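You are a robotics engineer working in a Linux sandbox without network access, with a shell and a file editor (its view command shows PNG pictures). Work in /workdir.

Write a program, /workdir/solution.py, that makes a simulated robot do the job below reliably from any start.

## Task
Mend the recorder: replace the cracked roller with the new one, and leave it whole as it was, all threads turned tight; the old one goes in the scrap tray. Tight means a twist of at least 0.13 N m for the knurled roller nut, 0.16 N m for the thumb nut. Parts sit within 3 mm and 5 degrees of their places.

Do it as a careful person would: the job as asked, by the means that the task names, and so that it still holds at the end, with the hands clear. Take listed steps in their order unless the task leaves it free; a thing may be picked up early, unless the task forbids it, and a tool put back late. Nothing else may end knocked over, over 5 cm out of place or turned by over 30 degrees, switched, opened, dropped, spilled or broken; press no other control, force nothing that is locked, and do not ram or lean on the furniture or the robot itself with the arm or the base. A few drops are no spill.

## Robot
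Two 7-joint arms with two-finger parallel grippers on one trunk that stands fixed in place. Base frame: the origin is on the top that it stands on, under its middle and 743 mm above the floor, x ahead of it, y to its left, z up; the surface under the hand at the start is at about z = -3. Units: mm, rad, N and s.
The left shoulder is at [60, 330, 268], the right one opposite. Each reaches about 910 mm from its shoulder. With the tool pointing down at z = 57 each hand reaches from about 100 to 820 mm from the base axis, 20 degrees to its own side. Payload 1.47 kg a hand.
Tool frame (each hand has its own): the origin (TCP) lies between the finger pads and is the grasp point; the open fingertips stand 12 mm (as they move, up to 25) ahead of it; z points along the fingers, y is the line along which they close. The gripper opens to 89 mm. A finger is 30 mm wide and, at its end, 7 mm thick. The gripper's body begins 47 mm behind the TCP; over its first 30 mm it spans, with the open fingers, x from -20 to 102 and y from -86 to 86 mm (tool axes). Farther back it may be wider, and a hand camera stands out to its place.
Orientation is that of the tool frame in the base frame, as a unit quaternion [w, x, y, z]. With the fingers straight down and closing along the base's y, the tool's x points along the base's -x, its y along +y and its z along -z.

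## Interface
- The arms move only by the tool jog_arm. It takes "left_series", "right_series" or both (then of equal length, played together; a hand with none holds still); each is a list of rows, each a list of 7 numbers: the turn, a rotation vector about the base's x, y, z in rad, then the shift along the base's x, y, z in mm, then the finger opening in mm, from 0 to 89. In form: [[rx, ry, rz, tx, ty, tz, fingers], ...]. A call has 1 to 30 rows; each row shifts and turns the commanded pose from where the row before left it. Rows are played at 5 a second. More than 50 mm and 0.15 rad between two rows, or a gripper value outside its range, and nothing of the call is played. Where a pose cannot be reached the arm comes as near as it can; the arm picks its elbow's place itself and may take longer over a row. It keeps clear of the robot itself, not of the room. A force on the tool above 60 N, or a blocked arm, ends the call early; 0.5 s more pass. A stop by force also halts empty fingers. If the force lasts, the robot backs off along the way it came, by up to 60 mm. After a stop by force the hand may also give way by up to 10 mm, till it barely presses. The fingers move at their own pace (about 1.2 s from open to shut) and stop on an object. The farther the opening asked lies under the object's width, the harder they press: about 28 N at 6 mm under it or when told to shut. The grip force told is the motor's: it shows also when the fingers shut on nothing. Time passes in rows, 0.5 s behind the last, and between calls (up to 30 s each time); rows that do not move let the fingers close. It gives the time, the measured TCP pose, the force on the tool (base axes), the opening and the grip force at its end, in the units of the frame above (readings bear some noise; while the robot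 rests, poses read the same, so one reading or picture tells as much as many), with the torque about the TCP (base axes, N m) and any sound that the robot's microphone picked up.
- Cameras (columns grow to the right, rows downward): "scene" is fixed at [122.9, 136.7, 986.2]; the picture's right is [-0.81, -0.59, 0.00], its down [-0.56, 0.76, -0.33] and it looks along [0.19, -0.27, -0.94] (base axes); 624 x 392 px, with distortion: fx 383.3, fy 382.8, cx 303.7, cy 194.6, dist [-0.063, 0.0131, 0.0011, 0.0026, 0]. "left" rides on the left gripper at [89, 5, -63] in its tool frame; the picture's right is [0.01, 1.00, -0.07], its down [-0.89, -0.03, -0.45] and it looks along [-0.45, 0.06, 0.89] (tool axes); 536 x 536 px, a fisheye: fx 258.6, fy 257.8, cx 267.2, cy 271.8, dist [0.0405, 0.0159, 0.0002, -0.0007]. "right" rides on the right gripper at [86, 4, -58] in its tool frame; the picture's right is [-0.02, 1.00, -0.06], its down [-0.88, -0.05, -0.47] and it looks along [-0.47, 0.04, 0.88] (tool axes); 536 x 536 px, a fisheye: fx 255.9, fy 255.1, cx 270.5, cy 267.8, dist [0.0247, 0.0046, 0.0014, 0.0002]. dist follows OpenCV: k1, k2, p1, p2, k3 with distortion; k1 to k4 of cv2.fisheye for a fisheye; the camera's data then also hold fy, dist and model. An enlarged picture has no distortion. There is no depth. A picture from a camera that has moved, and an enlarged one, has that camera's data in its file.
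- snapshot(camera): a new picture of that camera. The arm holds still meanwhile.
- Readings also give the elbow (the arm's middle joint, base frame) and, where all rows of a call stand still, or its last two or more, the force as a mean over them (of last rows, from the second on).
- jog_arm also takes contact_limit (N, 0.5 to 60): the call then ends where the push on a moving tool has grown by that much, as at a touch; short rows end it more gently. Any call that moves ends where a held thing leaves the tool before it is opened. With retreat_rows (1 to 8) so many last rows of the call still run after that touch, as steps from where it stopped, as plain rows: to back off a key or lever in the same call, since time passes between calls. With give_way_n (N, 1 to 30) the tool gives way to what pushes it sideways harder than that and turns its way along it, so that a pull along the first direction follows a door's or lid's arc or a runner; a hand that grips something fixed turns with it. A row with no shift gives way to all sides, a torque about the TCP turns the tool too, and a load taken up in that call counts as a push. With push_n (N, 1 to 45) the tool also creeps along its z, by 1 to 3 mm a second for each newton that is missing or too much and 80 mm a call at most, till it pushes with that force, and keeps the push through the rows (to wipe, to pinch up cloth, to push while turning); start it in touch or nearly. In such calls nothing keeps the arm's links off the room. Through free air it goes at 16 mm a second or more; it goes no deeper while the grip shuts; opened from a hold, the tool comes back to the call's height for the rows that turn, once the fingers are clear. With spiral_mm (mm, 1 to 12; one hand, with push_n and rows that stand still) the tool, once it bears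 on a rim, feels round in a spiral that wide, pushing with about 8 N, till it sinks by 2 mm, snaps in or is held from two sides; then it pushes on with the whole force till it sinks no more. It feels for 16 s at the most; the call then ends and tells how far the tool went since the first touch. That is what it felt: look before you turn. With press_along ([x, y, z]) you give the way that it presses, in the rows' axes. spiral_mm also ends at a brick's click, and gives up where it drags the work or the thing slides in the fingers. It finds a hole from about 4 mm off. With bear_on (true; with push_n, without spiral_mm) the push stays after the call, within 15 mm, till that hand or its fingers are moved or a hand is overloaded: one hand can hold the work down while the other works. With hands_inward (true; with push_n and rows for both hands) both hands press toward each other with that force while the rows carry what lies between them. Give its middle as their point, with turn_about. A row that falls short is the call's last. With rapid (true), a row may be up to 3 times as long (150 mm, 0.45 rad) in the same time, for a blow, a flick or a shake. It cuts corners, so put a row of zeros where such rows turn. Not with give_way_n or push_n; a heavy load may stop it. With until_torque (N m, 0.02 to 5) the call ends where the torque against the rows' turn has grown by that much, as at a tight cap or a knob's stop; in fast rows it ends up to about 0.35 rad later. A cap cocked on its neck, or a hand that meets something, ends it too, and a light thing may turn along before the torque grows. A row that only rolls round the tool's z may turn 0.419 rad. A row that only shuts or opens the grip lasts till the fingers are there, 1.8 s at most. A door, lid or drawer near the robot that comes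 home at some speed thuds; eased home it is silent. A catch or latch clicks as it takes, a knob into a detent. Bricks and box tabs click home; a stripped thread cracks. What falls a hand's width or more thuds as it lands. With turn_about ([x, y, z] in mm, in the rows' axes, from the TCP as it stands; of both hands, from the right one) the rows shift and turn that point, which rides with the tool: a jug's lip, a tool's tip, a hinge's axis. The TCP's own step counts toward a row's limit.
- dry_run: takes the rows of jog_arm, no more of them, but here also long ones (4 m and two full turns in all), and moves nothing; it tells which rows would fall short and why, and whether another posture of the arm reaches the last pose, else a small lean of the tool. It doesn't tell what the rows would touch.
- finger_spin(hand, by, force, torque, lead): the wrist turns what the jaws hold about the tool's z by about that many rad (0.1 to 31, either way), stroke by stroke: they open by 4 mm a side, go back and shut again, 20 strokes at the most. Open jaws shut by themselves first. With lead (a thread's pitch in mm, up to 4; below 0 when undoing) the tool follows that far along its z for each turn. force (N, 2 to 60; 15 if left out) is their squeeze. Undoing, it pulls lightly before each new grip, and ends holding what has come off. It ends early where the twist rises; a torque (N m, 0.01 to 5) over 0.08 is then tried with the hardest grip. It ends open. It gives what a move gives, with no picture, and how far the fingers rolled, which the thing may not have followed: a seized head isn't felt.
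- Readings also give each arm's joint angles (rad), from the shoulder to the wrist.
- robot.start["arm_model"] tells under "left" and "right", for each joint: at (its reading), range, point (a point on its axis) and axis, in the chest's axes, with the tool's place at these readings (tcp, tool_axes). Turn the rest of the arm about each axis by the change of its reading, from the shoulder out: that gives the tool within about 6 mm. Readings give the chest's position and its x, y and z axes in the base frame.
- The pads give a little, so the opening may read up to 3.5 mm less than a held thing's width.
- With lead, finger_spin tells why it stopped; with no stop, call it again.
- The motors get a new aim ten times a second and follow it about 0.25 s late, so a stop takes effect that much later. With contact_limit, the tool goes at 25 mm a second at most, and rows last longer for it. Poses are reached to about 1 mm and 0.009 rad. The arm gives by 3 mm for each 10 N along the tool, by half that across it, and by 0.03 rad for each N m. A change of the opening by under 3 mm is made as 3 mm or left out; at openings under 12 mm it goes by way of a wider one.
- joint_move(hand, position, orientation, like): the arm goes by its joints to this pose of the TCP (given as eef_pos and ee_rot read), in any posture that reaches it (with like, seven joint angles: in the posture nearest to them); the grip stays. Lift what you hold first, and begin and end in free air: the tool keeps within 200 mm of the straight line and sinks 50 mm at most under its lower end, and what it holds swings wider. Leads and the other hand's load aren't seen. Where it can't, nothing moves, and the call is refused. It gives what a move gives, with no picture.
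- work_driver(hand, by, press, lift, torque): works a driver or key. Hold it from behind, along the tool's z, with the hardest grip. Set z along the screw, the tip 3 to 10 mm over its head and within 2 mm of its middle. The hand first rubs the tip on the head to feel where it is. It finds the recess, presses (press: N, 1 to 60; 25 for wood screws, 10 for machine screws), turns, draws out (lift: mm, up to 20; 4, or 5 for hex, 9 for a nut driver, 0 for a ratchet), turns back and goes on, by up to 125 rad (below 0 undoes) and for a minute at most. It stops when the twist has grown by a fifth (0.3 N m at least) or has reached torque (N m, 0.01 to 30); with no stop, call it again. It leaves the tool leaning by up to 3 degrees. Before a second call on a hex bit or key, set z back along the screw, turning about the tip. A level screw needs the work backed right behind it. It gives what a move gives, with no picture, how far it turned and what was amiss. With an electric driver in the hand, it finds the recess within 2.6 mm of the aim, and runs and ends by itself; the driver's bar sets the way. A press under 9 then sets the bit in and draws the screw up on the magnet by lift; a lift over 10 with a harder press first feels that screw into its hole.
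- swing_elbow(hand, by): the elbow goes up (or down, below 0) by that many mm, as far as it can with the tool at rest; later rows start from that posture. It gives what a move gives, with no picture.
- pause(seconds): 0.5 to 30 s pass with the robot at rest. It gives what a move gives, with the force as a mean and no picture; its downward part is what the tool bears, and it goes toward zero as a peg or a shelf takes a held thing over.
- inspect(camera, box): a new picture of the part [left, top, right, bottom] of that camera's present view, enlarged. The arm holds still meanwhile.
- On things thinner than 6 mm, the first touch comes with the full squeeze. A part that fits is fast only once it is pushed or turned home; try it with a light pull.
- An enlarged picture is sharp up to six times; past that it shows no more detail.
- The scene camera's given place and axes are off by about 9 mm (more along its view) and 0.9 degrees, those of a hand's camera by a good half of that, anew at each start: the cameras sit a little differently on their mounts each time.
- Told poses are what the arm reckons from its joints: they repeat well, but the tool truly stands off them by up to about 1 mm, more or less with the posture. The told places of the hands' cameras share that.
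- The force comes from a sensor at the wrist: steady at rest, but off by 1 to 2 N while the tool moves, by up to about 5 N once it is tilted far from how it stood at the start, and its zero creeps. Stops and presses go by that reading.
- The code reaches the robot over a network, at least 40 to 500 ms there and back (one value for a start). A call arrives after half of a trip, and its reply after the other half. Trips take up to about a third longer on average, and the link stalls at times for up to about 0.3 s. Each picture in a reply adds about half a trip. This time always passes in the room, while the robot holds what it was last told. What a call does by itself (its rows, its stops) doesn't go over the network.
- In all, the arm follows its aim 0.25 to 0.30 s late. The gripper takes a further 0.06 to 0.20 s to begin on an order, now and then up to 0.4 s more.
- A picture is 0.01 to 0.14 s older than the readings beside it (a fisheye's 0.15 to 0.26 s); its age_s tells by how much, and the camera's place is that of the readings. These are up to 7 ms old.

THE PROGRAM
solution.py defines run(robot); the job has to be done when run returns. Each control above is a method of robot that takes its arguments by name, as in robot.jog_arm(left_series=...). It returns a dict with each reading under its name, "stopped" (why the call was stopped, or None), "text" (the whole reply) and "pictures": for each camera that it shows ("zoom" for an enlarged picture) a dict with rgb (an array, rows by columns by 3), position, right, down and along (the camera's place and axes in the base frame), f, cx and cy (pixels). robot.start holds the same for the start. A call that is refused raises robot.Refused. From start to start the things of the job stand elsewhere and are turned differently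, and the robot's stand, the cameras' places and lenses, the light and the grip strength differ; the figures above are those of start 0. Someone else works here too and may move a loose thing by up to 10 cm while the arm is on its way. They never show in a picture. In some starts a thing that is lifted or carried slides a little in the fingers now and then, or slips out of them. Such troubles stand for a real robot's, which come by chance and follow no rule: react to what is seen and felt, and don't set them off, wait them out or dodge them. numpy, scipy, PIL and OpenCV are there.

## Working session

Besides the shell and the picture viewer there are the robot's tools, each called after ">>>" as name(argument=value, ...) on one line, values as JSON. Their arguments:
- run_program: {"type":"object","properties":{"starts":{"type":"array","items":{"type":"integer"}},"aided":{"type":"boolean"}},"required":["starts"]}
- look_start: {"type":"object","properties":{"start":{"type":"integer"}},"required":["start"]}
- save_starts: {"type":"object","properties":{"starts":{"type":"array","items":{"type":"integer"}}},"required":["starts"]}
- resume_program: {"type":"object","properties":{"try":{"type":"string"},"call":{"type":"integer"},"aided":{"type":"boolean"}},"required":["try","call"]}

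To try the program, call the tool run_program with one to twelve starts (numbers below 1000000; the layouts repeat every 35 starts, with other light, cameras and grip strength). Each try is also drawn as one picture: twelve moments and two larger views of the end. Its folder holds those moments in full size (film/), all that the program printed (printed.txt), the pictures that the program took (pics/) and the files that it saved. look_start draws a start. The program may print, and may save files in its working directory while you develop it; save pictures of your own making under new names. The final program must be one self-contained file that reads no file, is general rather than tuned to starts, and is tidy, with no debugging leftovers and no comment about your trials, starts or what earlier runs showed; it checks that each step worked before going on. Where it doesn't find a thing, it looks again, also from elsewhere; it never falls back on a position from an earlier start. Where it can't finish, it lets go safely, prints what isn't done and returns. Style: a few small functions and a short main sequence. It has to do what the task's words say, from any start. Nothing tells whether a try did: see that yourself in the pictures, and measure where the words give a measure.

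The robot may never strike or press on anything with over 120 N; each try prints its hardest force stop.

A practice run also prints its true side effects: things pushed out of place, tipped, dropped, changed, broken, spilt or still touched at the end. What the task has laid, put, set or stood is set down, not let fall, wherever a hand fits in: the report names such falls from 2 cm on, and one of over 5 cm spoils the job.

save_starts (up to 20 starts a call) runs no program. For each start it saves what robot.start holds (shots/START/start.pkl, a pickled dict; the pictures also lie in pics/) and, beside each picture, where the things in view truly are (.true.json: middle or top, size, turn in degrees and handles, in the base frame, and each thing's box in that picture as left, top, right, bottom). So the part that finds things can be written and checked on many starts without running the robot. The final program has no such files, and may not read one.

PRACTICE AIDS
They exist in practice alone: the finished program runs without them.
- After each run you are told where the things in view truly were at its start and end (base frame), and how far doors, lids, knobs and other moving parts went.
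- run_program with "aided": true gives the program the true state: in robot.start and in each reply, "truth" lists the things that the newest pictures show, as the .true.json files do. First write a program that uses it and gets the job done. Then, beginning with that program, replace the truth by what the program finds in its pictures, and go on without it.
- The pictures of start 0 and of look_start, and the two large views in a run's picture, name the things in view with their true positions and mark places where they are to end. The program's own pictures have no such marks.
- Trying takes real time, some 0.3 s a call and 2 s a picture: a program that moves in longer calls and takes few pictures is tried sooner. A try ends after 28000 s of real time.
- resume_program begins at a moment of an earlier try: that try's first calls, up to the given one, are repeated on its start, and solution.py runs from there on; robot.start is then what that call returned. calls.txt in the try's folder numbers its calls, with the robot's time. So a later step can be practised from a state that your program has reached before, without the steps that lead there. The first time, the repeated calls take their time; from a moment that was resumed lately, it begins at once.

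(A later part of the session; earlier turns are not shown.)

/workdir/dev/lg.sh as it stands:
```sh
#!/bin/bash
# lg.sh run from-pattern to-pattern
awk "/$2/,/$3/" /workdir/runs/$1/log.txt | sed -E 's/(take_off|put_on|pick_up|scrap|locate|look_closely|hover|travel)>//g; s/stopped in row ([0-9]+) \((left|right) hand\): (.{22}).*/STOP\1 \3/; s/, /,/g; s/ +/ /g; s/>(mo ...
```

View /workdir/runs/018_start2/film.png

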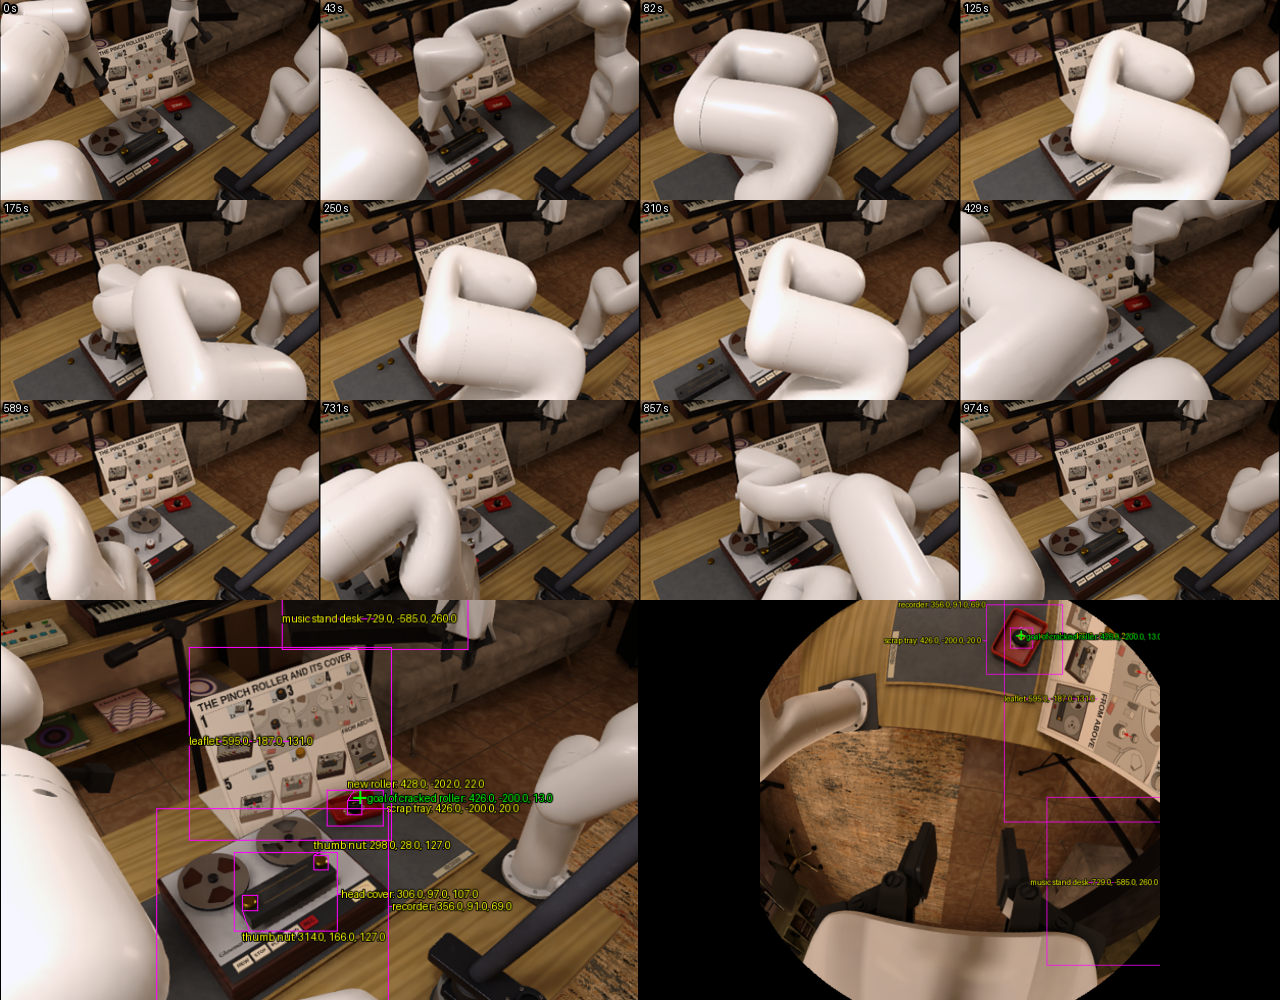

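```bash
cd /workdir && dev/lg.sh 018_start0 "===== put_on roller nut" "===== put_on head cover" | head -90; grep -h CAL runs/018*/log.txt
```

```text
===== put_on roller nut call 337 t 562.7 seat [309.55 3.74 113.74 -0.04 0. 0. ]
338 564.4 l find_seat>move>steer [309.3,4.6,163.7] tl [-4 -1] j7 2.169 op 28.8 F [0.4,0.1,0.1] Mz 0.0
339 565.3 l find_seat>move>steer [310.1,4.0,163.6] tl [-4 -1] j7 2.173 op 28.8 F [0.2,0.0,0.1] Mz 0.02
340 find_seat>spot>scout>look [207,295,268,346] (536,536)
 fit 49 [310.43 -2.43 102.52] d [ 0.88 -6.17 -6.62] ang [82.3 0. 0. ] score 0.36
341 566.7 l find_seat>move>steer [309.2,4.1,199.2] tl [-3 -3] j7 2.142 op 28.8 F [0.4,0.1,0.1] Mz -0.01
342 569.7 l find_seat>move>steer [309.6,4.3,198.8] tl [2 2] j7 -2.346 op 28.8 F [0.3,0.1,0.0] Mz 0.0
343 570.5 l find_seat>move>steer [309.8,4.2,164.0] tl [0 4] j7 -2.321 op 28.8 F [0.4,0.2,0.3] Mz 0.01
344 find_seat>spot>scout>look [206,294,267,345] (536,536)
 fit 50 [307.52 4.42 110.6 ] d [-2.03 0.69 1.46] ang [172.5 0. 0. ] score 0.77
345 571.9 l move>steer [309.7,3.8,198.8] tl [4 0] j7 -2.34 op 28.8 F [0.3,0.0,0.0] Mz 0.0
346 576.8 l move>steer [395.8,161.7,198.0] tl [1 2] j7 -0.503 op 28.8 F [0.3,0.0,0.2] Mz 0.0
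347 580.8 l move>steer [483.5,319.5,198.5] tl [4 1] j7 1.485 op 28.8 F [0.2,-0.1,0.1] Mz 0.01
348 582.8 l move>steer [483.3,321.4,68.2] tl [0 3] j7 1.642 op 28.8 F [0.3,-0.1,0.1] Mz 0.0
349 spot>scout>look [185,280,289,365] (536,536)
 fit 51 [483.83 321.69 19.29] d [ 0.01 -0.09 -0.25] ang [82.9 0. 0. ] score 0.83
350 584.0 l move>steer [483.3,321.9,55.3] tl [-1 1] j7 1.688 op 28.8 F [0.2,0.0,0.1] Mz 0.0
351 585.7 l touch>feel [483.4,322.0,36.6] tl [-1 1] j7 1.735 op 28.8 F [0.4,0.1,0.3] Mz 0.0
352 587.3 l touch>feel [483.1,322.0,33.6] tl [-1 1] j7 1.74 op 28.3 F [0.2,0.1,0.8] Mz 0.0 STOP5 the force on the tool 
353 588.1 l move>steer [483.6,322.1,35.8] tl [-1 1] j7 1.735 op 28.8 F [0.3,0.0,0.1] Mz 0.0
354 589.4 l grasp [483.7,322.0,35.9] tl [-1 1] j7 1.735 op 18.9 F [0.5,0.0,0.4] Mz 0.0
355 591.0 l move>steer [483.6,321.5,199.2] tl [-1 1] j7 1.473 op 18.9 F [0.5,-0.3,-0.3] Mz 0.0
356 593.4 l move>steer [309.4,4.0,198.9] tl [-1 1] j7 2.117 op 18.9 F [0.3,0.3,0.1] Mz 0.0
357 594.3 l move>steer [308.5,3.7,158.8] tl [0 3] j7 2.149 op 18.9 F [0.3,0.0,0.1] Mz 0.02
358 595.3 l move>steer [308.8,4.5,158.3] tl [-2 1] j7 2.772 op 18.9 F [0.3,0.1,0.0] Mz 0.01
359 check_hold>spot>scout>look [154,303,323,423] (536,536)
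 TRUE knurled roller nut [309.0,4.0,136.0] yaw 56.0 tilt 0 [131.0,142.0]
 fit 52 [309.06 4.13 141.89] d [ 0.29 -0.38 -0.01] ang [125.6 0.2 0. ] score 0.59
360 597.2 l settle>move>steer [308.5,4.6,142.6] tl [-2 1] j7 2.768 op 18.9 F [0.5,0.2,0.3] Mz -0.01
361 598.0 l settle>move>steer [307.9,5.4,139.7] tl [-2 1] j7 2.768 op 18.9 F [0.3,0.1,0.1] Mz 0.0
362 598.9 l settle>move>steer [308.5,4.9,140.1] tl [-2 1] j7 2.77 op 18.9 F [0.0,0.1,1.2] Mz 0.0
363 599.9 l touch>feel [308.4,5.0,140.0] tl [-2 1] j7 2.77 op 18.9 F [0.1,0.2,0.8] Mz 0.0 STOP2 the force on the tool 
364 600.8 l screw_down>steer [308.5,5.0,140.0] tl [-1 3] j7 2.77 op 18.9 F [-0.8,1.1,3.1] Mz 0.0
365 604.5 l screw_down>stroke>steer [307.8,2.8,139.5] tl [ 4 -2] j7 -2.534 op 18.9 F [-1.6,-1.6,4.2] Mz 0.02
366 606.3 l screw_down>feel [308.5,4.6,143.3] tl [10 1] j7 -2.536 op 18.9 F [0.3,0.1,0.1] Mz 0.0
TROUBLE the roller nut's thread did not take
367 607.4 l set_down>move>steer [308.1,4.6,196.8] tl [0 0] j7 -2.611 op 18.9 F [0.4,0.0,0.0] Mz 0.0
368 611.6 l set_down>move>steer [396.7,162.1,197.0] tl [-4 0] j7 -0.731 op 18.9 F [0.4,-0.1,0.1] Mz 0.0
369 615.8 l set_down>move>steer [484.1,321.6,196.9] tl [ 3 -3] j7 1.306 op 18.9 F [0.4,-0.1,0.5] Mz 0.0
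370 617.1 l set_down>move>steer [483.8,321.9,66.1] tl [ 1 -1] j7 1.854 op 18.9 F [0.5,-0.1,0.2] Mz 0.01
371 619.4 l set_down>touch>feel [483.6,322.2,40.5] tl [ 3 -3] j7 1.929 op 18.9 F [0.6,0.2,0.5] Mz 0.0 STOP7 the force on the tool 
372 620.4 l set_down>release [483.6,322.2,40.4] tl [ 3 -3] j7 1.929 op 28.1 F [0.4,0.1,0.5] Mz 0.0
373 621.2 l set_down>move>steer [483.1,322.5,67.8] tl [ 3 -3] j7 1.831 op 28.1 F [0.3,0.4,0.2] Mz 0.01
374 622.1 l set_down>move>steer [483.5,322.4,67.7] tl [ 3 -3] j7 1.833 op 28.1 F [0.4,0.3,0.2] Mz 0.01
375 set_down>spot>scout>look [184,283,288,367] (536,536)
 TRUE knurled roller nut [483.0,316.0,14.0] yaw 11.0 tilt 0 [8.0,19.0]
 TRUE recorder [363.0,32.0,70.0] yaw -92.0 tilt 0 [8.0,132.0]
 fit 53 [483.39 315.63 18.9 ] d [-0.2 -5.94 -0.63] ang [82.9 0. 0. ] score 0.87
376 623.7 l find_seat>move>steer [483.2,321.8,198.7] tl [ 1 -1] j7 1.314 op 28.1 F [0.1,0.4,0.3] Mz 0.0
377 626.1 l find_seat>move>steer [308.3,3.7,199.1] tl [1 1] j7 1.845 op 28.1 F [0.2,0.0,0.4] Mz 0.01
378 627.0 l find_seat>move>steer [309.3,4.8,164.0] tl [-3 0] j7 1.826 op 28.1 F [0.2,0.2,0.4] Mz 0.0
379 find_seat>spot>scout>look [207,295,267,346] (536,536)
 TRUE nylon washer [309.0,4.0,99.0] yaw -73.0 tilt 0 [97.0,102.0]
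 fit 54 [310.32 10.32 115.45] d [1.7 6.03 6.31] ang [82.2 0. 0. ] score 0.55
380 629.0 l move>steer [309.7,4.1,198.4] tl [0 0] j7 1.848 op 28.1 F [0.5,0.2,0.2] Mz -0.01
381 631.2 l move>steer [483.6,316.7,198.9] tl [-2 -4] j7 1.326 op 28.1 F [0.6,0.2,0.7] Mz 0.0
382 633.3 l move>steer [482.4,316.6,67.5] tl [0 0] j7 1.864 op 28.1 F [0.4,0.2,0.5] Mz -0.01
383 spot>scout>look [186,282,290,366] (536,536)
 fit 55 [483.51 315.57 19.11] d [ 0.05 -0.62 -0.42] ang [83.5 0. 0. ] score 0.83
384 635.3 l move>steer [483.3,315.7,54.6] tl [0 0] j7 1.909 op 28.1 F [0.4,0.4,0.4] Mz 0.0
385 637.0 l touch>feel [483.4,315.4,37.4] tl [ 0 -3] j7 1.962 op 28.1 F [0.4,0.2,0.4] Mz 0.0
386 638.5 l touch>feel [483.8,315.4,33.3] tl [0 0] j7 1.972 op 28.1 F [0.4,0.4,0.9] Mz 0.0 STOP5 the force on the tool 
387 639.4 l move>steer [483.3,315.9,35.6] tl [0 0] j7 1.965 op 28.1 F [0.2,0.4,0.3] Mz -0.01
388 640.8 l grasp [483.3,315.9,35.7] tl [ 0 -3] j7 1.963 op 18.9 F [0.2,0.2,0.3] Mz -0.01
389 642.2 l move>steer [483.0,315.4,199.1] tl [-3 0] j7 1.321 op 18.9 F [0.5,0.0,0.2] Mz -0.01
390 645.3 l move>steer [310.7,6.5,198.6] tl [3 0] j7 1.829 op 18.9 F [0.2,0.3,0.2] Mz -0.01
391 646.9 l move>steer [309.6,4.0,159.1] tl [1 1] j7 1.815 op 18.9 F [0.6,0.3,0.4] Mz 0.0
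392 648.1 l move>steer [309.6,5.5,158.4] tl [ 1 -2] j7 2.779 op 18.9 F [0.6,0.5,0.2] Mz -0.01
393 check_hold>spot>scout>look [151,304,320,423] (536,536)
 TRUE knurled roller nut [309.0,5.0,137.0] yaw 73.0 tilt 0 [131.0,142.0]
 fit 56 [309.83 5.35 141.91] d [ 0.21 -0.11 -0.1 ] ang [144.8 -0.2 0.1] score 0.67
394 650.0 l settle>move>steer [309.9,5.8,143.0] tl [ 1 -2] j7 2.765 op 18.9 F [0.3,0.4,0.4] Mz 0.01
395 650.9 l settle>move>steer [310.0,5.7,140.1] tl [ 1 -2] j7 2.763 op 18.9 F [0.5,0.2,0.3] Mz 0.0
396 651.7 l settle>move>steer [309.1,5.0,140.0] tl [ 1 -2] j7 2.765 op 18.9 F [0.4,0.2,0.3] Mz 0.01
397 652.5 l settle>move>steer [309.2,5.0,140.0] tl [ 1 -2] j7 2.765 op 18.9 F [0.3,0.1,0.4] Mz 0.0
398 653.4 l settle>move>steer [310.4,5.5,139.9] tl [-3 5] j7 2.766 op 18.9 F [0.3,0.2,0.3] Mz 0.0
399 654.8 l touch>feel [309.8,4.4,137.4] tl [-1 2] j7 2.766 op 18.9 F [2.0,-1.9,0.2] Mz 0.0 STOP4 the force on the tool 
400 655.7 l screw_down>steer [309.8,4.6,137.3] tl [-1 -2] j7 2.763 op 18.9 F [1.9,-4.0,1.1] Mz 0.0
401 659.4 l screw_down>stroke>steer [309.5,4.6,136.2] tl [2 2] j7 -2.236 op 18.9 F [-0.5,1.1,6.9] Mz 0.02
402 660.7 l screw_down>feel [309.5,4.6,136.2] tl [2 2] j7 -2.234 op 18.9 F [2.1,-2.1,0.8] Mz 0.0 STOP4 the force on the tool 
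403 661.8 l screw_down>regrip>release [309.0,5.2,136.5] tl [2 2] j7 -2.231 op 28.1 F [0.4,0.2,0.3] Mz 0.01
404 665.0 l screw_down>regrip>move>steer [309.1,5.4,136.3] tl [1 2] j7 2.344 op 28.1 F [0.4,0.5,0.5] Mz -0.01
405 666.2 l screw_down>regrip>grasp [309.2,5.6,136.2] tl [-1 3] j7 2.342 op 18.9 F [0.6,0.2,0.4] Mz 0.01
406 670.7 l screw_down>stroke>steer [308.4,4.7,135.4] tl [-4 -2] j7 -2.335 op 18.9 F [-1.2,-1.4,1.1] Mz 0.02
407 671.9 l screw_down>regrip>release [309.4,5.6,135.0] tl [-4 0] j7 -2.33 op 28.1 F [0.4,0.3,0.5] Mz 0.0
408 675.4 l screw_down>regrip>move>steer [309.3,5.7,134.8] tl [3 1] j7 2.346 op 28.1 F [0.0,0.2,0.2] Mz 0.0
409 676.8 l screw_down>regrip>grasp [309.3,5.5,134.8] tl [3 1] j7 2.346 op 18.9 F [0.4,0.4,0.8] Mz 0.01
410 681.0 l screw_down>stroke>steer [308.7,4.9,134.1] tl [-2 -4] j7 -2.351 op 18.9 F [1.6,-2.7,0.6] Mz 0.0
411 682.2 l screw_down>regrip>release [309.3,5.6,134.7] tl [-2 -4] j7 -2.354 op 28.1 F [0.4,0.3,0.5] Mz 0.01
412 685.8 l screw_down>regrip>move>steer [309.2,6.1,135.4] tl [4 2] j7 2.351 op 28.1 F [0.3,0.4,0.4] Mz -0.01
CAL left [-4.7   2.65  9.96] [-0.04 -0.27 -0.23] [310.86  33.81   8.43  -0.04   0.     0.  ] k 1.0001
CAL right [-1.6  -0.67 -1.32] [ 0.17  0.   -0.7 ] [311.23  33.63   7.47  -0.04   0.     0.  ] k 0.9990
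CAL left [-5.79  2.19 11.17] [0.23 0.02 0.3 ] [321.34  41.98   9.59  -0.13   0.     0.  ] k 0.9663
CAL right [ 2.58 -2.41  0.29] [ 0.1   0.33 -0.05] [320.71  41.69   8.44  -0.13   0.     0.  ] k 0.9721
CAL left [-1.82 -1.37  8.35] [ 0.23  0.26 -0.44] [316.95 122.99   2.12   0.11   0.     0.  ] k 0.9250
CAL right [ 1.24  0.1  -0.77] [-0.13  0.27  0.48] [317.72 122.47   1.96   0.1    0.     0.  ] k 0.9277
CAL left [-2.2   3.05  2.19] [-0.08  0.05 -0.4 ] [306.37  97.43   9.85  -0.11   0.     0.  ] k 0.9581
CAL right [  2.18   4.78 -15.74] [ 0.69 -0.3   0.14] [306.07  97.08   9.43  -0.12   0.     0.  ] k 0.9574
CAL left [ 5.16  1.01 -6.16] [ 0.22 -0.34  0.45] [273.23  22.07   9.48  -0.09   0.     0.  ] k 0.9873
CAL right [ 4.41 -0.3  -4.21] [-0.3   0.25  0.05] [273.09  22.28   9.33  -0.09   0.     0.  ] k 0.9854
CAL left [ 7.53 -0.25 -8.54] [ 0.65  0.51 -0.29] [294.8  140.6    7.1    0.19   0.     0.  ] k 1.0158
CAL right [ 5.51 -3.05 -1.4 ] [ 0.52 -0.5  -0.3 ] [294.51 140.17   5.74   0.19   0.     0.  ] k 1.0186
CAL left [-3.75  5.32  5.97] [ 0.57 -0.14 -0.16] [294.43  64.46  10.06  -0.12   0.     0.  ] k 0.9782
CAL right [-5.56  0.2   0.84] [-0.33  0.28  0.02] [294.45  64.59   9.98  -0.12   0.     0.  ] k 0.9788
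CAL left [-3.64 -0.75 -0.14] [-0.11 -0.03  0.03] [285.42 125.22  11.53   0.22   0.     0.  ] k 1.0722
CAL right [ 5.15  2.68 -0.02] [-0.26 -0.18  0.03] [285.13 125.24  11.36   0.22   0.     0.  ] k 1.0696
```

```bash
cd /workdir && dev/lg.sh 018_start2 "===== put_on roller nut" "TROUBLE" | tail -18; echo; dev/lg.sh 018_start15 "=====" "XXX" | grep -B22 -A6 TROUBLE; echo;  dev/lg.sh 018_start8 "===== put_on right thumb" "TROUBLE" | tail -72 | head -56
```

```text
354 558.0 l move>steer [491.0,363.0,37.5] tl [-1 1] j7 1.719 op 27.5 F [-0.1,-0.1,0.1] Mz 0.0
355 559.4 l grasp [491.1,363.0,37.6] tl [-1 1] j7 1.719 op 17.9 F [-0.1,-0.1,0.3] Mz 0.01
356 560.9 l move>steer [490.5,363.8,195.0] tl [-1 1] j7 1.264 op 17.9 F [-0.2,-0.1,0.0] Mz 0.01
357 563.2 l move>steer [303.0,68.7,195.4] tl [-1 1] j7 1.656 op 17.9 F [-0.2,0.0,0.1] Mz 0.01
358 564.1 l move>steer [302.8,70.0,154.9] tl [-1 1] j7 1.642 op 17.9 F [0.0,0.2,0.1] Mz 0.01
359 565.5 l move>steer [302.7,68.8,155.5] tl [-2 2] j7 2.756 op 17.9 F [-1.1,0.0,-1.0] Mz 0.01
360 check_hold>spot>scout>look [217,262,378,380] (536,536)
 TRUE knurled roller nut [304.0,68.0,134.0] yaw -12.0 tilt 0 [129.0,139.0]
 fit 57 [305.45 67.98 138.03] d [ 2.78 -0.86 -0.71] ang [156.6 -0.3 -1.1] score 0.71
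361 567.3 l settle>move>steer [300.4,70.6,140.7] tl [-4 -1] j7 2.747 op 17.9 F [-0.3,0.0,-0.3] Mz 0.01
362 568.1 l settle>move>steer [300.4,69.2,137.5] tl [-4 -1] j7 2.749 op 17.9 F [-0.2,0.0,0.0] Mz 0.0
363 568.9 l settle>move>steer [300.5,70.1,137.6] tl [ 6 -1] j7 2.749 op 17.9 F [0.3,0.1,0.0] Mz 0.0
364 569.7 l settle>move>steer [300.4,70.0,137.4] tl [4 1] j7 2.749 op 17.9 F [-0.2,0.0,-0.1] Mz 0.0
365 571.2 l touch>feel [300.7,69.9,134.6] tl [ 8 -2] j7 2.747 op 17.9 F [0.0,0.0,0.8] Mz -0.01 STOP5 the force on the tool 
366 572.0 l screw_down>steer [300.2,70.3,134.5] tl [ 7 -4] j7 2.745 op 17.9 F [0.8,-1.0,2.7] Mz -0.01
367 575.6 l screw_down>stroke>steer [300.2,65.8,134.5] tl [ 0 -2] j7 -2.281 op 17.9 F [-1.7,-2.8,6.4] Mz 0.01
368 577.4 l screw_down>feel [300.4,67.9,137.5] tl [0 0] j7 -2.29 op 17.9 F [0.1,-0.2,0.1] Mz 0.0
TROUBLE the roller nut's thread did not take

286 spot>scout>look [215,226,339,335] (536,536)
 fit 46 [517.69 345.3 15.18] d [0.05 0.71 0.77] ang [83.9 0. 0. ] score 0.79
287 481.6 l move>steer [518.0,344.7,49.1] tl [-3 0] j7 1.6 op 35.3 F [-0.2,-0.4,0.3] Mz -0.01
288 482.8 l touch>feel [518.0,345.0,37.3] tl [-3 0] j7 1.62 op 35.3 F [-0.1,-0.4,0.6] Mz 0.0
289 484.5 l touch>feel [518.4,345.8,33.7] tl [-3 0] j7 1.623 op 35.3 F [-0.8,-0.3,1.2] Mz -0.01 STOP6 the force on the tool 
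290 486.1 l move>steer [517.3,345.4,34.8] tl [-3 0] j7 1.621 op 35.3 F [0.2,-0.2,0.3] Mz -0.01
291 487.4 l grasp [517.3,345.4,34.8] tl [-3 0] j7 1.621 op 26.4 F [0.1,-0.1,0.5] Mz 0.0
292 488.8 l move>steer [516.4,344.5,200.2] tl [2 1] j7 1.4 op 26.4 F [-0.3,-0.4,0.3] Mz 0.0
293 491.2 l move>steer [316.5,14.4,199.6] tl [2 1] j7 2.026 op 26.4 F [0.5,-0.1,0.6] Mz -0.01
294 492.2 l move>steer [316.7,14.9,154.2] tl [2 1] j7 2.054 op 26.4 F [-0.3,-0.4,0.2] Mz -0.01
295 check_hold>spot>scout>look [187,252,366,388] (536,536)
 TRUE nylon washer [317.0,14.0,131.0] yaw -98.0 tilt 0 [129.0,134.0]
 fit 47 [316.91 13.77 133.28] d [ 0.17 -1.16 0.24] ang [84. -0.9 0.6] score 0.62
296 494.0 l settle>move>steer [317.4,15.2,138.9] tl [2 1] j7 2.079 op 26.4 F [0.0,-0.3,0.2] Mz 0.0
297 494.8 l settle>move>steer [317.3,15.2,135.5] tl [2 1] j7 2.086 op 26.4 F [0.2,-0.2,0.3] Mz -0.01
298 495.6 l settle>move>steer [317.5,15.2,135.7] tl [2 1] j7 2.086 op 26.4 F [0.1,-0.1,0.3] Mz 0.0
299 496.4 l settle>move>steer [317.1,16.6,135.7] tl [2 1] j7 2.08 op 26.4 F [0.2,-0.2,0.2] Mz 0.0
300 497.3 l settle>move>steer [316.3,15.3,135.6] tl [2 1] j7 2.086 op 26.4 F [0.0,-0.3,0.3] Mz 0.0
301 499.1 l feel [316.9,14.2,128.7] tl [ 3 -3] j7 2.103 op 26.4 F [1.9,-3.1,-0.3] Mz 0.0 STOP6 the force on the tool 
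302 517.1 l put_on [317.5,13.8,120.3] tl [-9 8] j7 2.159 op 26.4 F [-0.4,1.6,9.6] Mz 0.0 the left tool went since the first touch: [0.4,-0.2,-0.1]
303 518.5 l release [317.3,13.9,120.3] tl [-14 7] j7 2.161 op 35.3 F [-0.1,-0.3,0.3] Mz 0.0
304 519.3 l move>steer [317.4,13.6,142.9] tl [-12 5] j7 2.093 op 35.3 F [0.2,-0.2,0.3] Mz 0.0
TROUBLE the left hand did not get to [317. 14. 133.]
305 520.2 l move>steer [316.8,13.6,148.3] tl [-11 6] j7 2.084 op 35.3 F [0.0,-0.2,0.3] Mz 0.0
306 521.0 l move>steer [316.4,14.2,150.8] tl [-11 6] j7 2.075 op 35.3 F [0.2,-0.2,0.1] Mz 0.0
307 spot>scout>look [217,229,343,339] (536,536)
 TRUE new roller [318.0,13.0,87.0] yaw 180.0 tilt 0 [78.0,95.0]
 fit 48 [316.58 14.31 100.83] d [-0.56 0.02 0.21] ang [84.1 0. 0. ] score 0.83
308 523.1 l settle>move>steer [316.2,13.9,123.3] tl [-8 1] j7 2.133 op 35.3 F [0.2,-0.2,0.3] Mz 0.01

492 1041.4 l touch>feel [403.9,388.9,36.6] tl [ 4 -1] j7 1.639 op 33.6 F [-1.5,0.4,1.3] Mz 0.0 STOP5 the force on the tool 
493 1042.7 l move>steer [403.6,387.6,39.4] tl [ 4 -1] j7 1.621 op 33.6 F [-1.1,0.4,1.3] Mz 0.0
494 1044.5 l grasp [403.7,387.8,39.5] tl [ 4 -1] j7 1.621 op 24.3 F [-1.1,0.3,1.1] Mz 0.01
495 1046.2 l move>steer [403.6,388.2,208.5] tl [ 2 -1] j7 1.361 op 24.3 F [-1.0,0.3,0.9] Mz 0.0
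496 1049.6 l move>steer [302.1,51.8,208.2] tl [ 2 -1] j7 2.035 op 24.3 F [-1.4,-0.1,0.9] Mz 0.0
497 1050.8 l move>steer [302.0,51.6,194.4] tl [3 0] j7 2.026 op 24.3 F [-0.8,0.6,1.4] Mz -0.01
498 1053.2 l move>steer [301.3,51.3,193.3] tl [ 1 -6] j7 2.786 op 24.3 F [-0.7,-0.1,1.1] Mz 0.01
499 check_hold>spot>scout>look [175,278,347,409] (536,536)
 TRUE thumb nut [301.0,51.0,173.0] yaw -129.0 tilt 0 [166.0,180.0]
 fit 64 [300.77 51.54 180.11] d [-0.54 0.32 0.33] ang [150.2 -0.2 0.2] score 0.61
500 1056.1 l settle>move>steer [301.6,50.6,177.7] tl [-1 -6] j7 2.779 op 24.3 F [-0.7,0.4,0.9] Mz 0.0
501 1057.3 l settle>move>steer [301.9,50.6,174.8] tl [3 3] j7 2.782 op 24.3 F [-0.7,0.4,0.5] Mz 0.0
502 1058.5 l settle>move>steer [301.8,50.5,174.8] tl [1 4] j7 2.782 op 24.3 F [-0.7,0.3,0.7] Mz 0.0
503 1059.7 l settle>move>steer [301.9,51.5,174.5] tl [1 4] j7 2.78 op 24.3 F [-1.1,0.3,0.8] Mz 0.0
504 1061.0 l settle>move>steer [301.9,51.4,174.5] tl [1 4] j7 2.78 op 24.3 F [-1.1,0.2,0.5] Mz 0.0
505 1063.2 l touch>feel [302.1,50.7,169.0] tl [0 2] j7 2.777 op 24.3 F [-0.9,0.1,1.4] Mz 0.02 STOP6 the force on the tool 
506 1064.4 l screw_down>steer [302.1,50.7,168.9] tl [0 2] j7 2.777 op 24.3 F [-1.3,0.4,3.8] Mz 0.02
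507 1068.5 l screw_down>stroke>steer [302.2,50.8,168.0] tl [-2 -4] j7 -2.307 op 24.3 F [-2.6,2.8,7.4] Mz 0.01
508 1070.6 l screw_down>feel [302.2,50.8,168.0] tl [-2 -4] j7 -2.3 op 24.3 F [-1.0,0.2,1.6] Mz -0.01 STOP6 the force on the tool 
509 1072.1 l screw_down>regrip>release [302.2,50.8,168.0] tl [-2 -4] j7 -2.3 op 33.6 F [-0.8,0.4,1.6] Mz 0.0
510 1075.7 l screw_down>regrip>move>steer [302.5,51.3,167.7] tl [1 2] j7 2.389 op 33.6 F [-0.7,0.6,0.7] Mz 0.0
511 1077.3 l screw_down>regrip>grasp [301.9,50.6,167.9] tl [-2 1] j7 2.386 op 24.3 F [-2.6,-0.8,1.5] Mz 0.0
512 1083.1 l screw_down>stroke>steer [302.1,50.8,167.5] tl [ 0 -4] j7 -2.372 op 24.3 F [-1.0,-2.7,1.5] Mz 0.0
513 1085.4 l screw_down>regrip>release [302.7,51.6,168.3] tl [ 0 -2] j7 -2.375 op 33.6 F [-1.0,0.7,0.8] Mz 0.0
514 1089.5 l screw_down>regrip>move>steer [302.4,51.3,167.9] tl [-1 -2] j7 2.377 op 33.6 F [-0.7,0.4,1.0] Mz 0.01
515 1091.4 l screw_down>regrip>grasp [301.8,51.0,167.8] tl [-1 -2] j7 2.377 op 24.3 F [-2.7,-0.6,1.2] Mz 0.0
516 1096.3 l screw_down>stroke>steer [302.0,50.9,167.4] tl [-2 0] j7 -2.377 op 24.3 F [-6.3,-1.6,4.0] Mz 0.01
517 1098.3 l screw_down>regrip>release [302.0,50.9,167.3] tl [-2 0] j7 -2.375 op 33.6 F [-1.2,0.3,0.9] Mz 0.0
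518 1102.1 l screw_down>regrip>move>steer [302.4,51.7,166.2] tl [-2 1] j7 2.389 op 33.6 F [-1.1,0.6,1.1] Mz 0.0
519 1103.8 l screw_down>regrip>grasp [301.9,51.2,166.5] tl [-4 0] j7 2.386 op 24.3 F [-4.1,1.1,1.9] Mz 0.0
520 1108.0 l screw_down>stroke>steer [301.9,51.0,166.0] tl [-6 -6] j7 -2.396 op 24.3 F [-5.2,-1.6,1.4] Mz 0.02
521 1109.8 l screw_down>regrip>release [301.9,51.1,165.9] tl [-8 -6] j7 -2.395 op 33.6 F [-1.0,0.7,1.7] Mz 0.01
522 1113.7 l screw_down>regrip>move>steer [303.1,51.0,166.9] tl [0 0] j7 2.409 op 33.6 F [-1.1,1.1,1.1] Mz 0.01
523 1115.5 l screw_down>regrip>grasp [302.2,50.8,167.2] tl [-1 -2] j7 2.405 op 24.3 F [-3.2,-0.5,0.9] Mz 0.0
524 1122.3 l screw_down>stroke>steer [302.4,51.0,166.8] tl [ 4 -2] j7 -2.388 op 24.3 F [-1.3,-1.9,0.9] Mz 0.01
525 1123.9 l screw_down>regrip>release [302.8,51.9,166.5] tl [ 4 -2] j7 -2.382 op 33.6 F [-0.9,0.4,1.0] Mz 0.0
526 1127.9 l screw_down>regrip>move>steer [303.3,51.2,166.8] tl [-4 0] j7 2.391 op 33.6 F [-1.2,-0.3,1.0] Mz 0.01
527 1129.5 l screw_down>regrip>grasp [302.5,50.7,166.8] tl [-4 -3] j7 2.389 op 24.3 F [-3.3,-0.6,1.4] Mz 0.0
528 1136.7 l screw_down>stroke>steer [302.6,50.9,166.2] tl [0 0] j7 -2.395 op 24.3 F [-5.4,-0.4,7.1] Mz 0.02
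529 1138.5 l screw_down>regrip>release [302.7,51.0,166.1] tl [-2 0] j7 -2.398 op 33.6 F [-1.5,0.4,1.7] Mz 0.01
530 1142.3 l screw_down>regrip>move>steer [302.4,51.7,163.4] tl [-1 -2] j7 2.429 op 33.6 F [-0.9,0.5,1.6] Mz 0.0
531 1144.1 l screw_down>regrip>grasp [302.1,51.3,163.7] tl [-4 -3] j7 2.426 op 24.9 F [-3.2,-0.8,1.7] Mz 0.0
532 1148.3 l screw_down>stroke>steer [302.8,50.7,163.5] tl [2 2] j7 0.286 op 24.3 F [-1.6,0.9,2.1] Mz 0.02 STOP14 the torque grew by the
533 1149.7 l tighten>regrip>release [302.8,50.7,163.5] tl [2 2] j7 0.286 op 33.6 F [-1.6,0.2,1.6] Mz 0.0
534 1152.1 l tighten>regrip>move>steer [301.9,51.4,163.5] tl [0 0] j7 2.564 op 33.6 F [-1.2,0.3,1.7] Mz 0.0
535 1153.7 l tighten>regrip>grasp [302.4,50.9,165.7] tl [ 0 -4] j7 2.559 op 24.9 F [-1.6,0.1,5.5] Mz 0.01
536 1154.9 l tighten>stroke>steer [302.4,50.9,165.7] tl [ 2 -5] j7 2.512 op 24.9 F [-0.6,0.4,4.5] Mz 0.0
537 1156.1 l tighten>stroke>steer [302.4,50.9,165.6] tl [ 2 -1] j7 2.471 op 24.9 F [-0.2,0.9,4.2] Mz 0.01
538 1157.2 l tighten>stroke>steer [302.3,50.9,165.6] tl [ 4 -5] j7 2.431 op 24.9 F [0.6,1.2,4.7] Mz 0.01
539 1158.4 l tighten>stroke>steer [302.3,50.9,165.6] tl [ 2 -4] j7 2.384 op 24.9 F [-0.4,1.1,4.8] Mz 0.01
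540 1159.6 l tighten>stroke>steer [302.3,50.9,165.6] tl [ 2 -4] j7 2.346 op 24.9 F [-0.6,1.1,4.8] Mz 0.01
541 1160.8 l tighten>stroke>steer [302.3,50.8,165.6] tl [ 3 -2] j7 2.304 op 24.9 F [0.0,0.8,5.0] Mz -0.01
542 1162.0 l tighten>stroke>steer [302.3,50.8,165.6] tl [ 4 -5] j7 2.26 op 24.9 F [0.8,1.2,4.8] Mz 0.01
543 1163.2 l tighten>stroke>steer [302.2,50.9,165.6] tl [ 1 -6] j7 2.217 op 24.9 F [-0.4,1.6,4.6] Mz 0.02
544 1164.4 l tighten>stroke>steer [302.2,50.9,165.6] tl [ 4 -5] j7 2.178 op 24.9 F [-1.2,1.0,4.7] Mz 0.01
545 1165.5 l tighten>stroke>steer [302.2,50.9,165.5] tl [ 3 -5] j7 2.135 op 24.9 F [-0.2,1.1,4.3] Mz 0.0
```

```bash
cd /workdir && dev/lg.sh 018_start8 "^557 " "XXX" | grep -v "release" | head -100
```

```text
557 1180.1 l tighten>stroke>steer [302.0,50.8,165.3] tl [ 2 -3] j7 1.623 op 24.9 F [0.5,0.7,5.1] Mz 0.01
558 1181.3 l tighten>stroke>steer [302.0,50.8,165.3] tl [ 2 -3] j7 1.58 op 24.9 F [0.1,0.8,4.8] Mz 0.01
559 1182.5 l tighten>stroke>steer [302.0,50.8,165.3] tl [ 5 -4] j7 1.538 op 24.9 F [0.0,0.5,5.5] Mz 0.01
TROUBLE the right thumb nut took only 0.02 N m
561 1186.2 l move>steer [302.0,50.9,208.5] tl [3 2] j7 1.539 op 34.0 F [-1.1,0.0,1.2] Mz 0.0
562 1187.6 l move>steer [301.1,51.7,208.2] tl [0 3] j7 2.122 op 34.0 F [-1.3,0.4,0.8] Mz 0.0
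563 1188.8 l move>steer [301.2,51.1,197.1] tl [0 3] j7 2.107 op 34.0 F [-1.2,0.3,1.0] Mz 0.01
564 spot>scout>look [211,255,327,355] (536,536)
 TRUE thumb nut [269.0,203.0,142.0] yaw -11.0 tilt 0 [135.0,149.0]
 TRUE thumb nut [302.0,51.0,143.0] yaw -56.0 tilt 0 [136.0,150.0]
 fit 65 [302.36 50.96 150.4 ] d [ 0.73 -0.38 0.56] ang [100.6 0. 0. ] score 0.81
565 1192.2 l settle>move>steer [302.2,50.7,166.3] tl [-3 3] j7 2.101 op 34.0 F [-1.8,-0.4,2.0] Mz 0.0
566 1193.3 l settle>move>steer [302.0,50.6,163.1] tl [0 3] j7 2.101 op 34.0 F [-1.8,0.3,1.4] Mz 0.0
567 1194.5 l settle>move>steer [302.2,50.9,163.3] tl [-2 -6] j7 2.094 op 34.0 F [-1.7,0.2,0.9] Mz 0.0
568 1195.8 l settle>move>steer [302.1,50.9,163.2] tl [-2 -6] j7 2.094 op 34.0 F [-1.9,0.1,1.0] Mz 0.0
569 1197.0 l settle>move>steer [303.4,50.3,163.2] tl [-2 -6] j7 2.094 op 34.0 F [-2.0,0.0,0.7] Mz 0.0
570 1200.6 l unscrew>regrip>move>steer [303.3,50.0,163.9] tl [2 2] j7 -2.45 op 34.0 F [-1.7,0.4,1.5] Mz 0.0
571 1202.5 l unscrew>regrip>grasp [302.8,50.6,163.0] tl [2 4] j7 -2.45 op 24.3 F [-1.4,1.8,1.8] Mz 0.01
572 1206.5 l unscrew>stroke>steer [302.6,50.4,163.3] tl [ 0 -4] j7 2.412 op 24.3 F [-2.1,1.4,2.1] Mz 0.01
574 1212.3 l unscrew>regrip>move>steer [302.8,50.3,163.1] tl [ 0 -2] j7 -2.423 op 33.6 F [-1.1,0.2,1.3] Mz 0.0
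575 1214.1 l unscrew>regrip>grasp [303.0,50.7,163.2] tl [0 0] j7 -2.417 op 24.3 F [-1.5,2.3,2.1] Mz -0.01
576 1218.0 l unscrew>stroke>steer [302.7,50.3,163.9] tl [0 0] j7 2.426 op 24.3 F [-1.4,0.5,-2.0] Mz -0.01
578 1223.6 l unscrew>regrip>move>steer [302.5,50.5,164.8] tl [0 2] j7 -2.424 op 33.6 F [-1.2,0.1,1.1] Mz 0.0
579 1225.4 l unscrew>regrip>grasp [302.6,50.7,164.8] tl [0 2] j7 -2.419 op 24.3 F [-1.2,1.7,1.1] Mz 0.01
580 1229.2 l unscrew>stroke>steer [302.5,50.6,165.2] tl [-4 5] j7 2.431 op 24.3 F [-4.8,1.0,0.3] Mz -0.01
582 1234.5 l unscrew>regrip>move>steer [302.6,50.0,166.2] tl [ 2 -2] j7 -2.426 op 33.6 F [-1.5,0.1,1.7] Mz 0.01
583 1236.3 l unscrew>regrip>grasp [302.7,50.6,166.1] tl [2 0] j7 -2.421 op 24.3 F [-1.1,2.5,1.9] Mz 0.01
584 1240.2 l unscrew>stroke>steer [302.5,50.3,166.5] tl [-4 2] j7 2.417 op 24.3 F [-0.8,0.4,-0.8] Mz 0.01
586 1245.4 l unscrew>regrip>move>steer [302.6,50.1,168.0] tl [ 0 -2] j7 -2.429 op 33.6 F [-0.9,0.0,1.4] Mz 0.01
587 1247.5 l unscrew>regrip>grasp [302.9,50.7,167.7] tl [-2 2] j7 -2.424 op 24.9 F [-0.8,2.6,1.4] Mz 0.02
588 1251.3 l unscrew>stroke>steer [302.6,50.5,168.1] tl [-1 -2] j7 2.435 op 24.9 F [-2.6,0.8,2.5] Mz 0.02
589 1252.8 l unscrew>feel [302.6,50.6,168.1] tl [-1 -2] j7 2.431 op 24.9 F [-1.9,0.2,1.3] Mz 0.0 STOP3 the force on the tool 
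591 1258.2 l unscrew>regrip>move>steer [303.2,50.2,167.7] tl [-2 -2] j7 -2.429 op 34.0 F [-1.1,0.1,1.2] Mz 0.0
592 1260.0 l unscrew>regrip>grasp [303.2,50.6,167.7] tl [-2 0] j7 -2.426 op 24.9 F [-1.2,2.8,1.6] Mz -0.01
593 1263.8 l unscrew>stroke>steer [302.9,50.3,169.9] tl [-1 -2] j7 2.429 op 24.9 F [-1.5,0.2,1.1] Mz 0.0
594 1266.0 l unscrew>feel [302.4,50.4,175.8] tl [1 2] j7 2.431 op 24.9 F [-1.3,0.0,0.7] Mz 0.0
595 1267.3 l set_down>move>steer [302.9,50.8,210.0] tl [1 2] j7 2.442 op 24.9 F [-1.5,0.4,0.4] Mz 0.0
596 1270.7 l set_down>move>steer [404.3,385.7,209.0] tl [3 0] j7 1.463 op 24.9 F [-1.6,0.0,0.5] Mz 0.0
597 1273.3 l set_down>move>steer [403.1,387.7,72.1] tl [3 0] j7 1.546 op 24.9 F [-1.6,0.4,0.8] Mz 0.01
598 1275.9 l set_down>touch>feel [403.2,387.8,43.6] tl [3 0] j7 1.614 op 24.9 F [-1.3,0.4,0.3] Mz 0.0
599 1278.1 l set_down>touch>feel [403.6,388.2,38.2] tl [3 0] j7 1.632 op 24.9 F [-2.4,0.4,1.9] Mz 0.01 STOP6 the force on the tool 
601 1280.9 l set_down>move>steer [403.5,388.0,72.2] tl [3 0] j7 1.548 op 34.0 F [-1.5,0.2,1.1] Mz 0.0
602 1282.1 l set_down>move>steer [403.5,387.5,72.5] tl [3 0] j7 1.539 op 34.0 F [-1.5,0.2,0.5] Mz 0.01
603 set_down>spot>scout>look [209,256,325,356] (536,536)
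 TRUE thumb nut [269.0,202.0,142.0] yaw -11.0 tilt 0 [135.0,149.0]
 TRUE thumb nut [403.0,389.0,18.0] yaw -45.0 tilt 0 [11.0,25.0]
 fit 66 [403.7 388.63 25.94] d [0.25 1.42 0.37] ang [100.3 0. 0. ] score 0.79
604 1285.1 l find_seat>move>steer [403.6,388.0,209.0] tl [3 0] j7 1.459 op 34.0 F [-1.5,-0.2,1.0] Mz 0.01
605 1288.5 l find_seat>move>steer [302.8,51.3,208.0] tl [3 0] j7 2.176 op 34.0 F [-1.8,-0.1,0.8] Mz 0.01
606 1290.5 l find_seat>move>steer [301.3,50.5,199.1] tl [3 0] j7 2.178 op 34.0 F [-1.3,0.0,1.1] Mz 0.01
607 find_seat>spot>scout>look [236,275,299,329] (536,536)
 fit 67 [302.07 52.69 146.68] d [0.44 1.35 2.2 ] ang [100.9 0. 0. ] score 0.87
608 1292.7 l move>steer [301.6,50.6,208.4] tl [-4 1] j7 2.18 op 34.0 F [-1.3,0.1,1.0] Mz 0.01
609 1295.3 l move>steer [403.4,388.8,208.2] tl [-3 0] j7 1.464 op 34.0 F [-1.4,0.1,1.0] Mz 0.01
610 1297.1 l move>steer [403.5,386.7,72.3] tl [-6 2] j7 1.559 op 34.0 F [-1.5,-0.3,0.8] Mz 0.0
611 spot>scout>look [211,253,328,354] (536,536)
 fit 68 [403.97 388.76 25.88] d [0.21 0.42 0.31] ang [100.8 0. 0. ] score 0.80
612 1299.3 l move>steer [404.6,388.6,61.6] tl [-3 3] j7 1.576 op 34.0 F [-1.2,-0.4,1.4] Mz 0.01
613 1301.5 l touch>feel [404.2,388.3,40.0] tl [-4 1] j7 1.632 op 34.0 F [-1.8,0.2,1.2] Mz 0.01
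614 1303.5 l touch>feel [405.1,388.5,36.4] tl [-2 1] j7 1.642 op 33.6 F [-1.7,-0.1,1.7] Mz 0.0 STOP5 the force on the tool 
615 1304.7 l move>steer [403.6,388.5,39.2] tl [-2 1] j7 1.63 op 34.0 F [-1.4,0.4,0.8] Mz 0.0
616 1306.3 l grasp [403.9,388.6,39.2] tl [-2 1] j7 1.63 op 24.9 F [-0.9,0.3,1.1] Mz 0.01
617 1308.1 l move>steer [403.1,387.8,208.2] tl [ 0 -3] j7 1.468 op 24.9 F [-1.2,0.5,0.1] Mz 0.01
618 1311.4 l move>steer [304.2,52.9,208.0] tl [ 0 -3] j7 2.187 op 24.3 F [-1.9,0.2,1.0] Mz 0.01
619 1313.4 l move>steer [301.8,50.6,194.1] tl [ 0 -3] j7 2.192 op 24.3 F [-1.6,0.3,0.5] Mz 0.01
620 1314.8 l move>steer [302.4,50.9,194.7] tl [ 3 -3] j7 2.793 op 24.3 F [-1.1,0.2,0.4] Mz 0.01
621 check_hold>spot>scout>look [174,276,350,410] (536,536)
 TRUE thumb nut [302.0,51.0,172.0] yaw 0.0 tilt 0 [165.0,179.0]
 fit 69 [303.17 50.51 178.22] d [ 0.73 -0.34 -2.95] ang [141.3 -0.7 -0.5] score 0.68
622 1317.5 l settle>move>steer [301.4,51.1,181.0] tl [ 3 -3] j7 2.786 op 24.3 F [-1.6,-0.1,0.5] Mz 0.01
623 1318.8 l settle>move>steer [301.6,51.6,178.1] tl [ 3 -3] j7 2.784 op 24.3 F [-1.4,0.3,1.1] Mz 0.01
624 1321.2 l touch>feel [301.9,51.1,171.6] tl [ 1 -3] j7 2.782 op 24.3 F [-1.3,-0.2,1.1] Mz 0.02 STOP7 the force on the tool 
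625 1322.4 l screw_down>steer [302.1,51.0,171.6] tl [-5 4] j7 2.786 op 24.3 F [-3.0,-1.7,3.3] Mz 0.0
626 1326.4 l screw_down>stroke>steer [302.1,50.5,170.8] tl [-2 4] j7 -2.417 op 24.3 F [-3.1,1.5,7.4] Mz 0.02
627 1328.5 l screw_down>feel [302.1,50.5,170.8] tl [-2 2] j7 -2.412 op 24.3 F [-0.6,-0.2,1.3] Mz -0.01 STOP5 the force on the tool 
629 1333.8 l screw_down>regrip>move>steer [303.4,51.0,168.3] tl [1 2] j7 2.494 op 33.6 F [-1.4,0.3,1.1] Mz 0.0
630 1335.7 l screw_down>regrip>grasp [302.6,50.2,168.3] tl [-3 2] j7 2.491 op 24.9 F [-3.8,-1.1,1.8] Mz 0.0
631 1340.7 l screw_down>stroke>steer [302.9,50.5,167.7] tl [-6 4] j7 -2.484 op 24.9 F [-2.9,0.2,3.8] Mz 0.01
633 1346.0 l screw_down>regrip>move>steer [303.4,50.9,166.3] tl [-3 4] j7 2.51 op 34.0 F [-1.2,0.3,0.8] Mz 0.01
634 1347.6 l screw_down>regrip>grasp [303.0,50.1,166.5] tl [-3 2] j7 2.508 op 24.9 F [-3.6,-0.6,1.2] Mz -0.01
635 1353.0 l screw_down>stroke>steer [303.2,50.4,166.0] tl [ 0 -2] j7 -2.492 op 24.9 F [-1.1,-0.6,1.4] Mz 0.0
637 1359.2 l screw_down>regrip>move>steer [303.3,50.8,166.3] tl [0 0] j7 2.505 op 33.6 F [-1.1,0.1,0.7] Mz 0.0
638 1360.8 l screw_down>regrip>grasp [302.5,50.7,166.3] tl [-1 -2] j7 2.501 op 24.3 F [-3.8,-0.9,1.1] Mz 0.0
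639 1368.2 l screw_down>stroke>steer [302.7,50.6,165.9] tl [-2 0] j7 -2.496 op 24.3 F [-0.5,-3.8,0.8] Mz 0.01
641 1374.5 l screw_down>regrip>move>steer [303.6,50.8,166.8] tl [-2 1] j7 2.512 op 33.6 F [-1.2,0.2,0.7] Mz 0.0
642 1376.0 l screw_down>regrip>grasp [302.9,50.6,166.6] tl [-2 1] j7 2.508 op 24.3 F [-2.8,-1.0,1.0] Mz -0.01
643 1383.5 l screw_down>stroke>steer [303.1,50.4,165.9] tl [-6 2] j7 -2.508 op 24.3 F [-3.5,1.7,5.7] Mz 0.01
645 1389.2 l screw_down>regrip>move>steer [303.6,51.0,163.9] tl [2 3] j7 2.564 op 33.6 F [-1.4,-0.5,0.5] Mz 0.01
646 1391.0 l screw_down>regrip>grasp [302.9,50.4,163.9] tl [-1 3] j7 2.56 op 24.9 F [-3.5,-1.1,0.6] Mz 0.0
647 1398.7 l screw_down>stroke>steer [303.2,50.5,163.4] tl [-2 4] j7 -2.546 op 24.9 F [-1.1,-0.2,0.7] Mz 0.01
649 1404.1 l screw_down>regrip>move>steer [303.7,51.6,163.6] tl [-2 4] j7 2.567 op 34.0 F [-0.9,0.2,0.3] Mz 0.01
650 1405.7 l screw_down>regrip>grasp [302.8,50.8,163.5] tl [-2 4] j7 2.564 op 24.3 F [-3.6,-0.8,1.0] Mz 0.0
651 1408.9 l screw_down>stroke>steer [303.2,50.6,163.3] tl [2 4] j7 0.867 op 24.3 F [-0.7,0.9,1.0] Mz -0.03 STOP12 the torque grew by the
653 1412.8 l tighten>regrip>move>steer [302.9,51.6,162.3] tl [-4 -3] j7 2.7 op 33.6 F [-1.1,0.1,0.7] Mz 0.01
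654 1414.3 l tighten>regrip>grasp [302.6,51.5,162.7] tl [-4 -3] j7 2.702 op 24.3 F [-0.8,-0.2,1.1] Mz 0.07
655 1415.6 l tighten>stroke>steer [302.6,51.5,162.7] tl [-3 -1] j7 2.663 op 24.3 F [-1.0,0.1,0.9] Mz 0.21
656 1416.8 l tighten>stroke>steer [302.6,51.5,162.7] tl [-1 -2] j7 2.625 op 24.3 F [-0.5,-0.5,0.6] Mz 0.32
658 1419.9 l move>steer [301.6,51.5,208.8] tl [ 1 -3] j7 2.606 op 33.6 F [-1.1,0.2,0.3] Mz 0.0
659 1421.1 l move>steer [302.9,51.0,208.3] tl [-3 0] j7 2.293 op 33.6 F [-1.1,0.1,0.8] Mz 0.0
660 1422.3 l move>steer [301.8,51.0,196.8] tl [-3 0] j7 2.299 op 33.6 F [-0.7,-0.5,1.0] Mz 0.0
```

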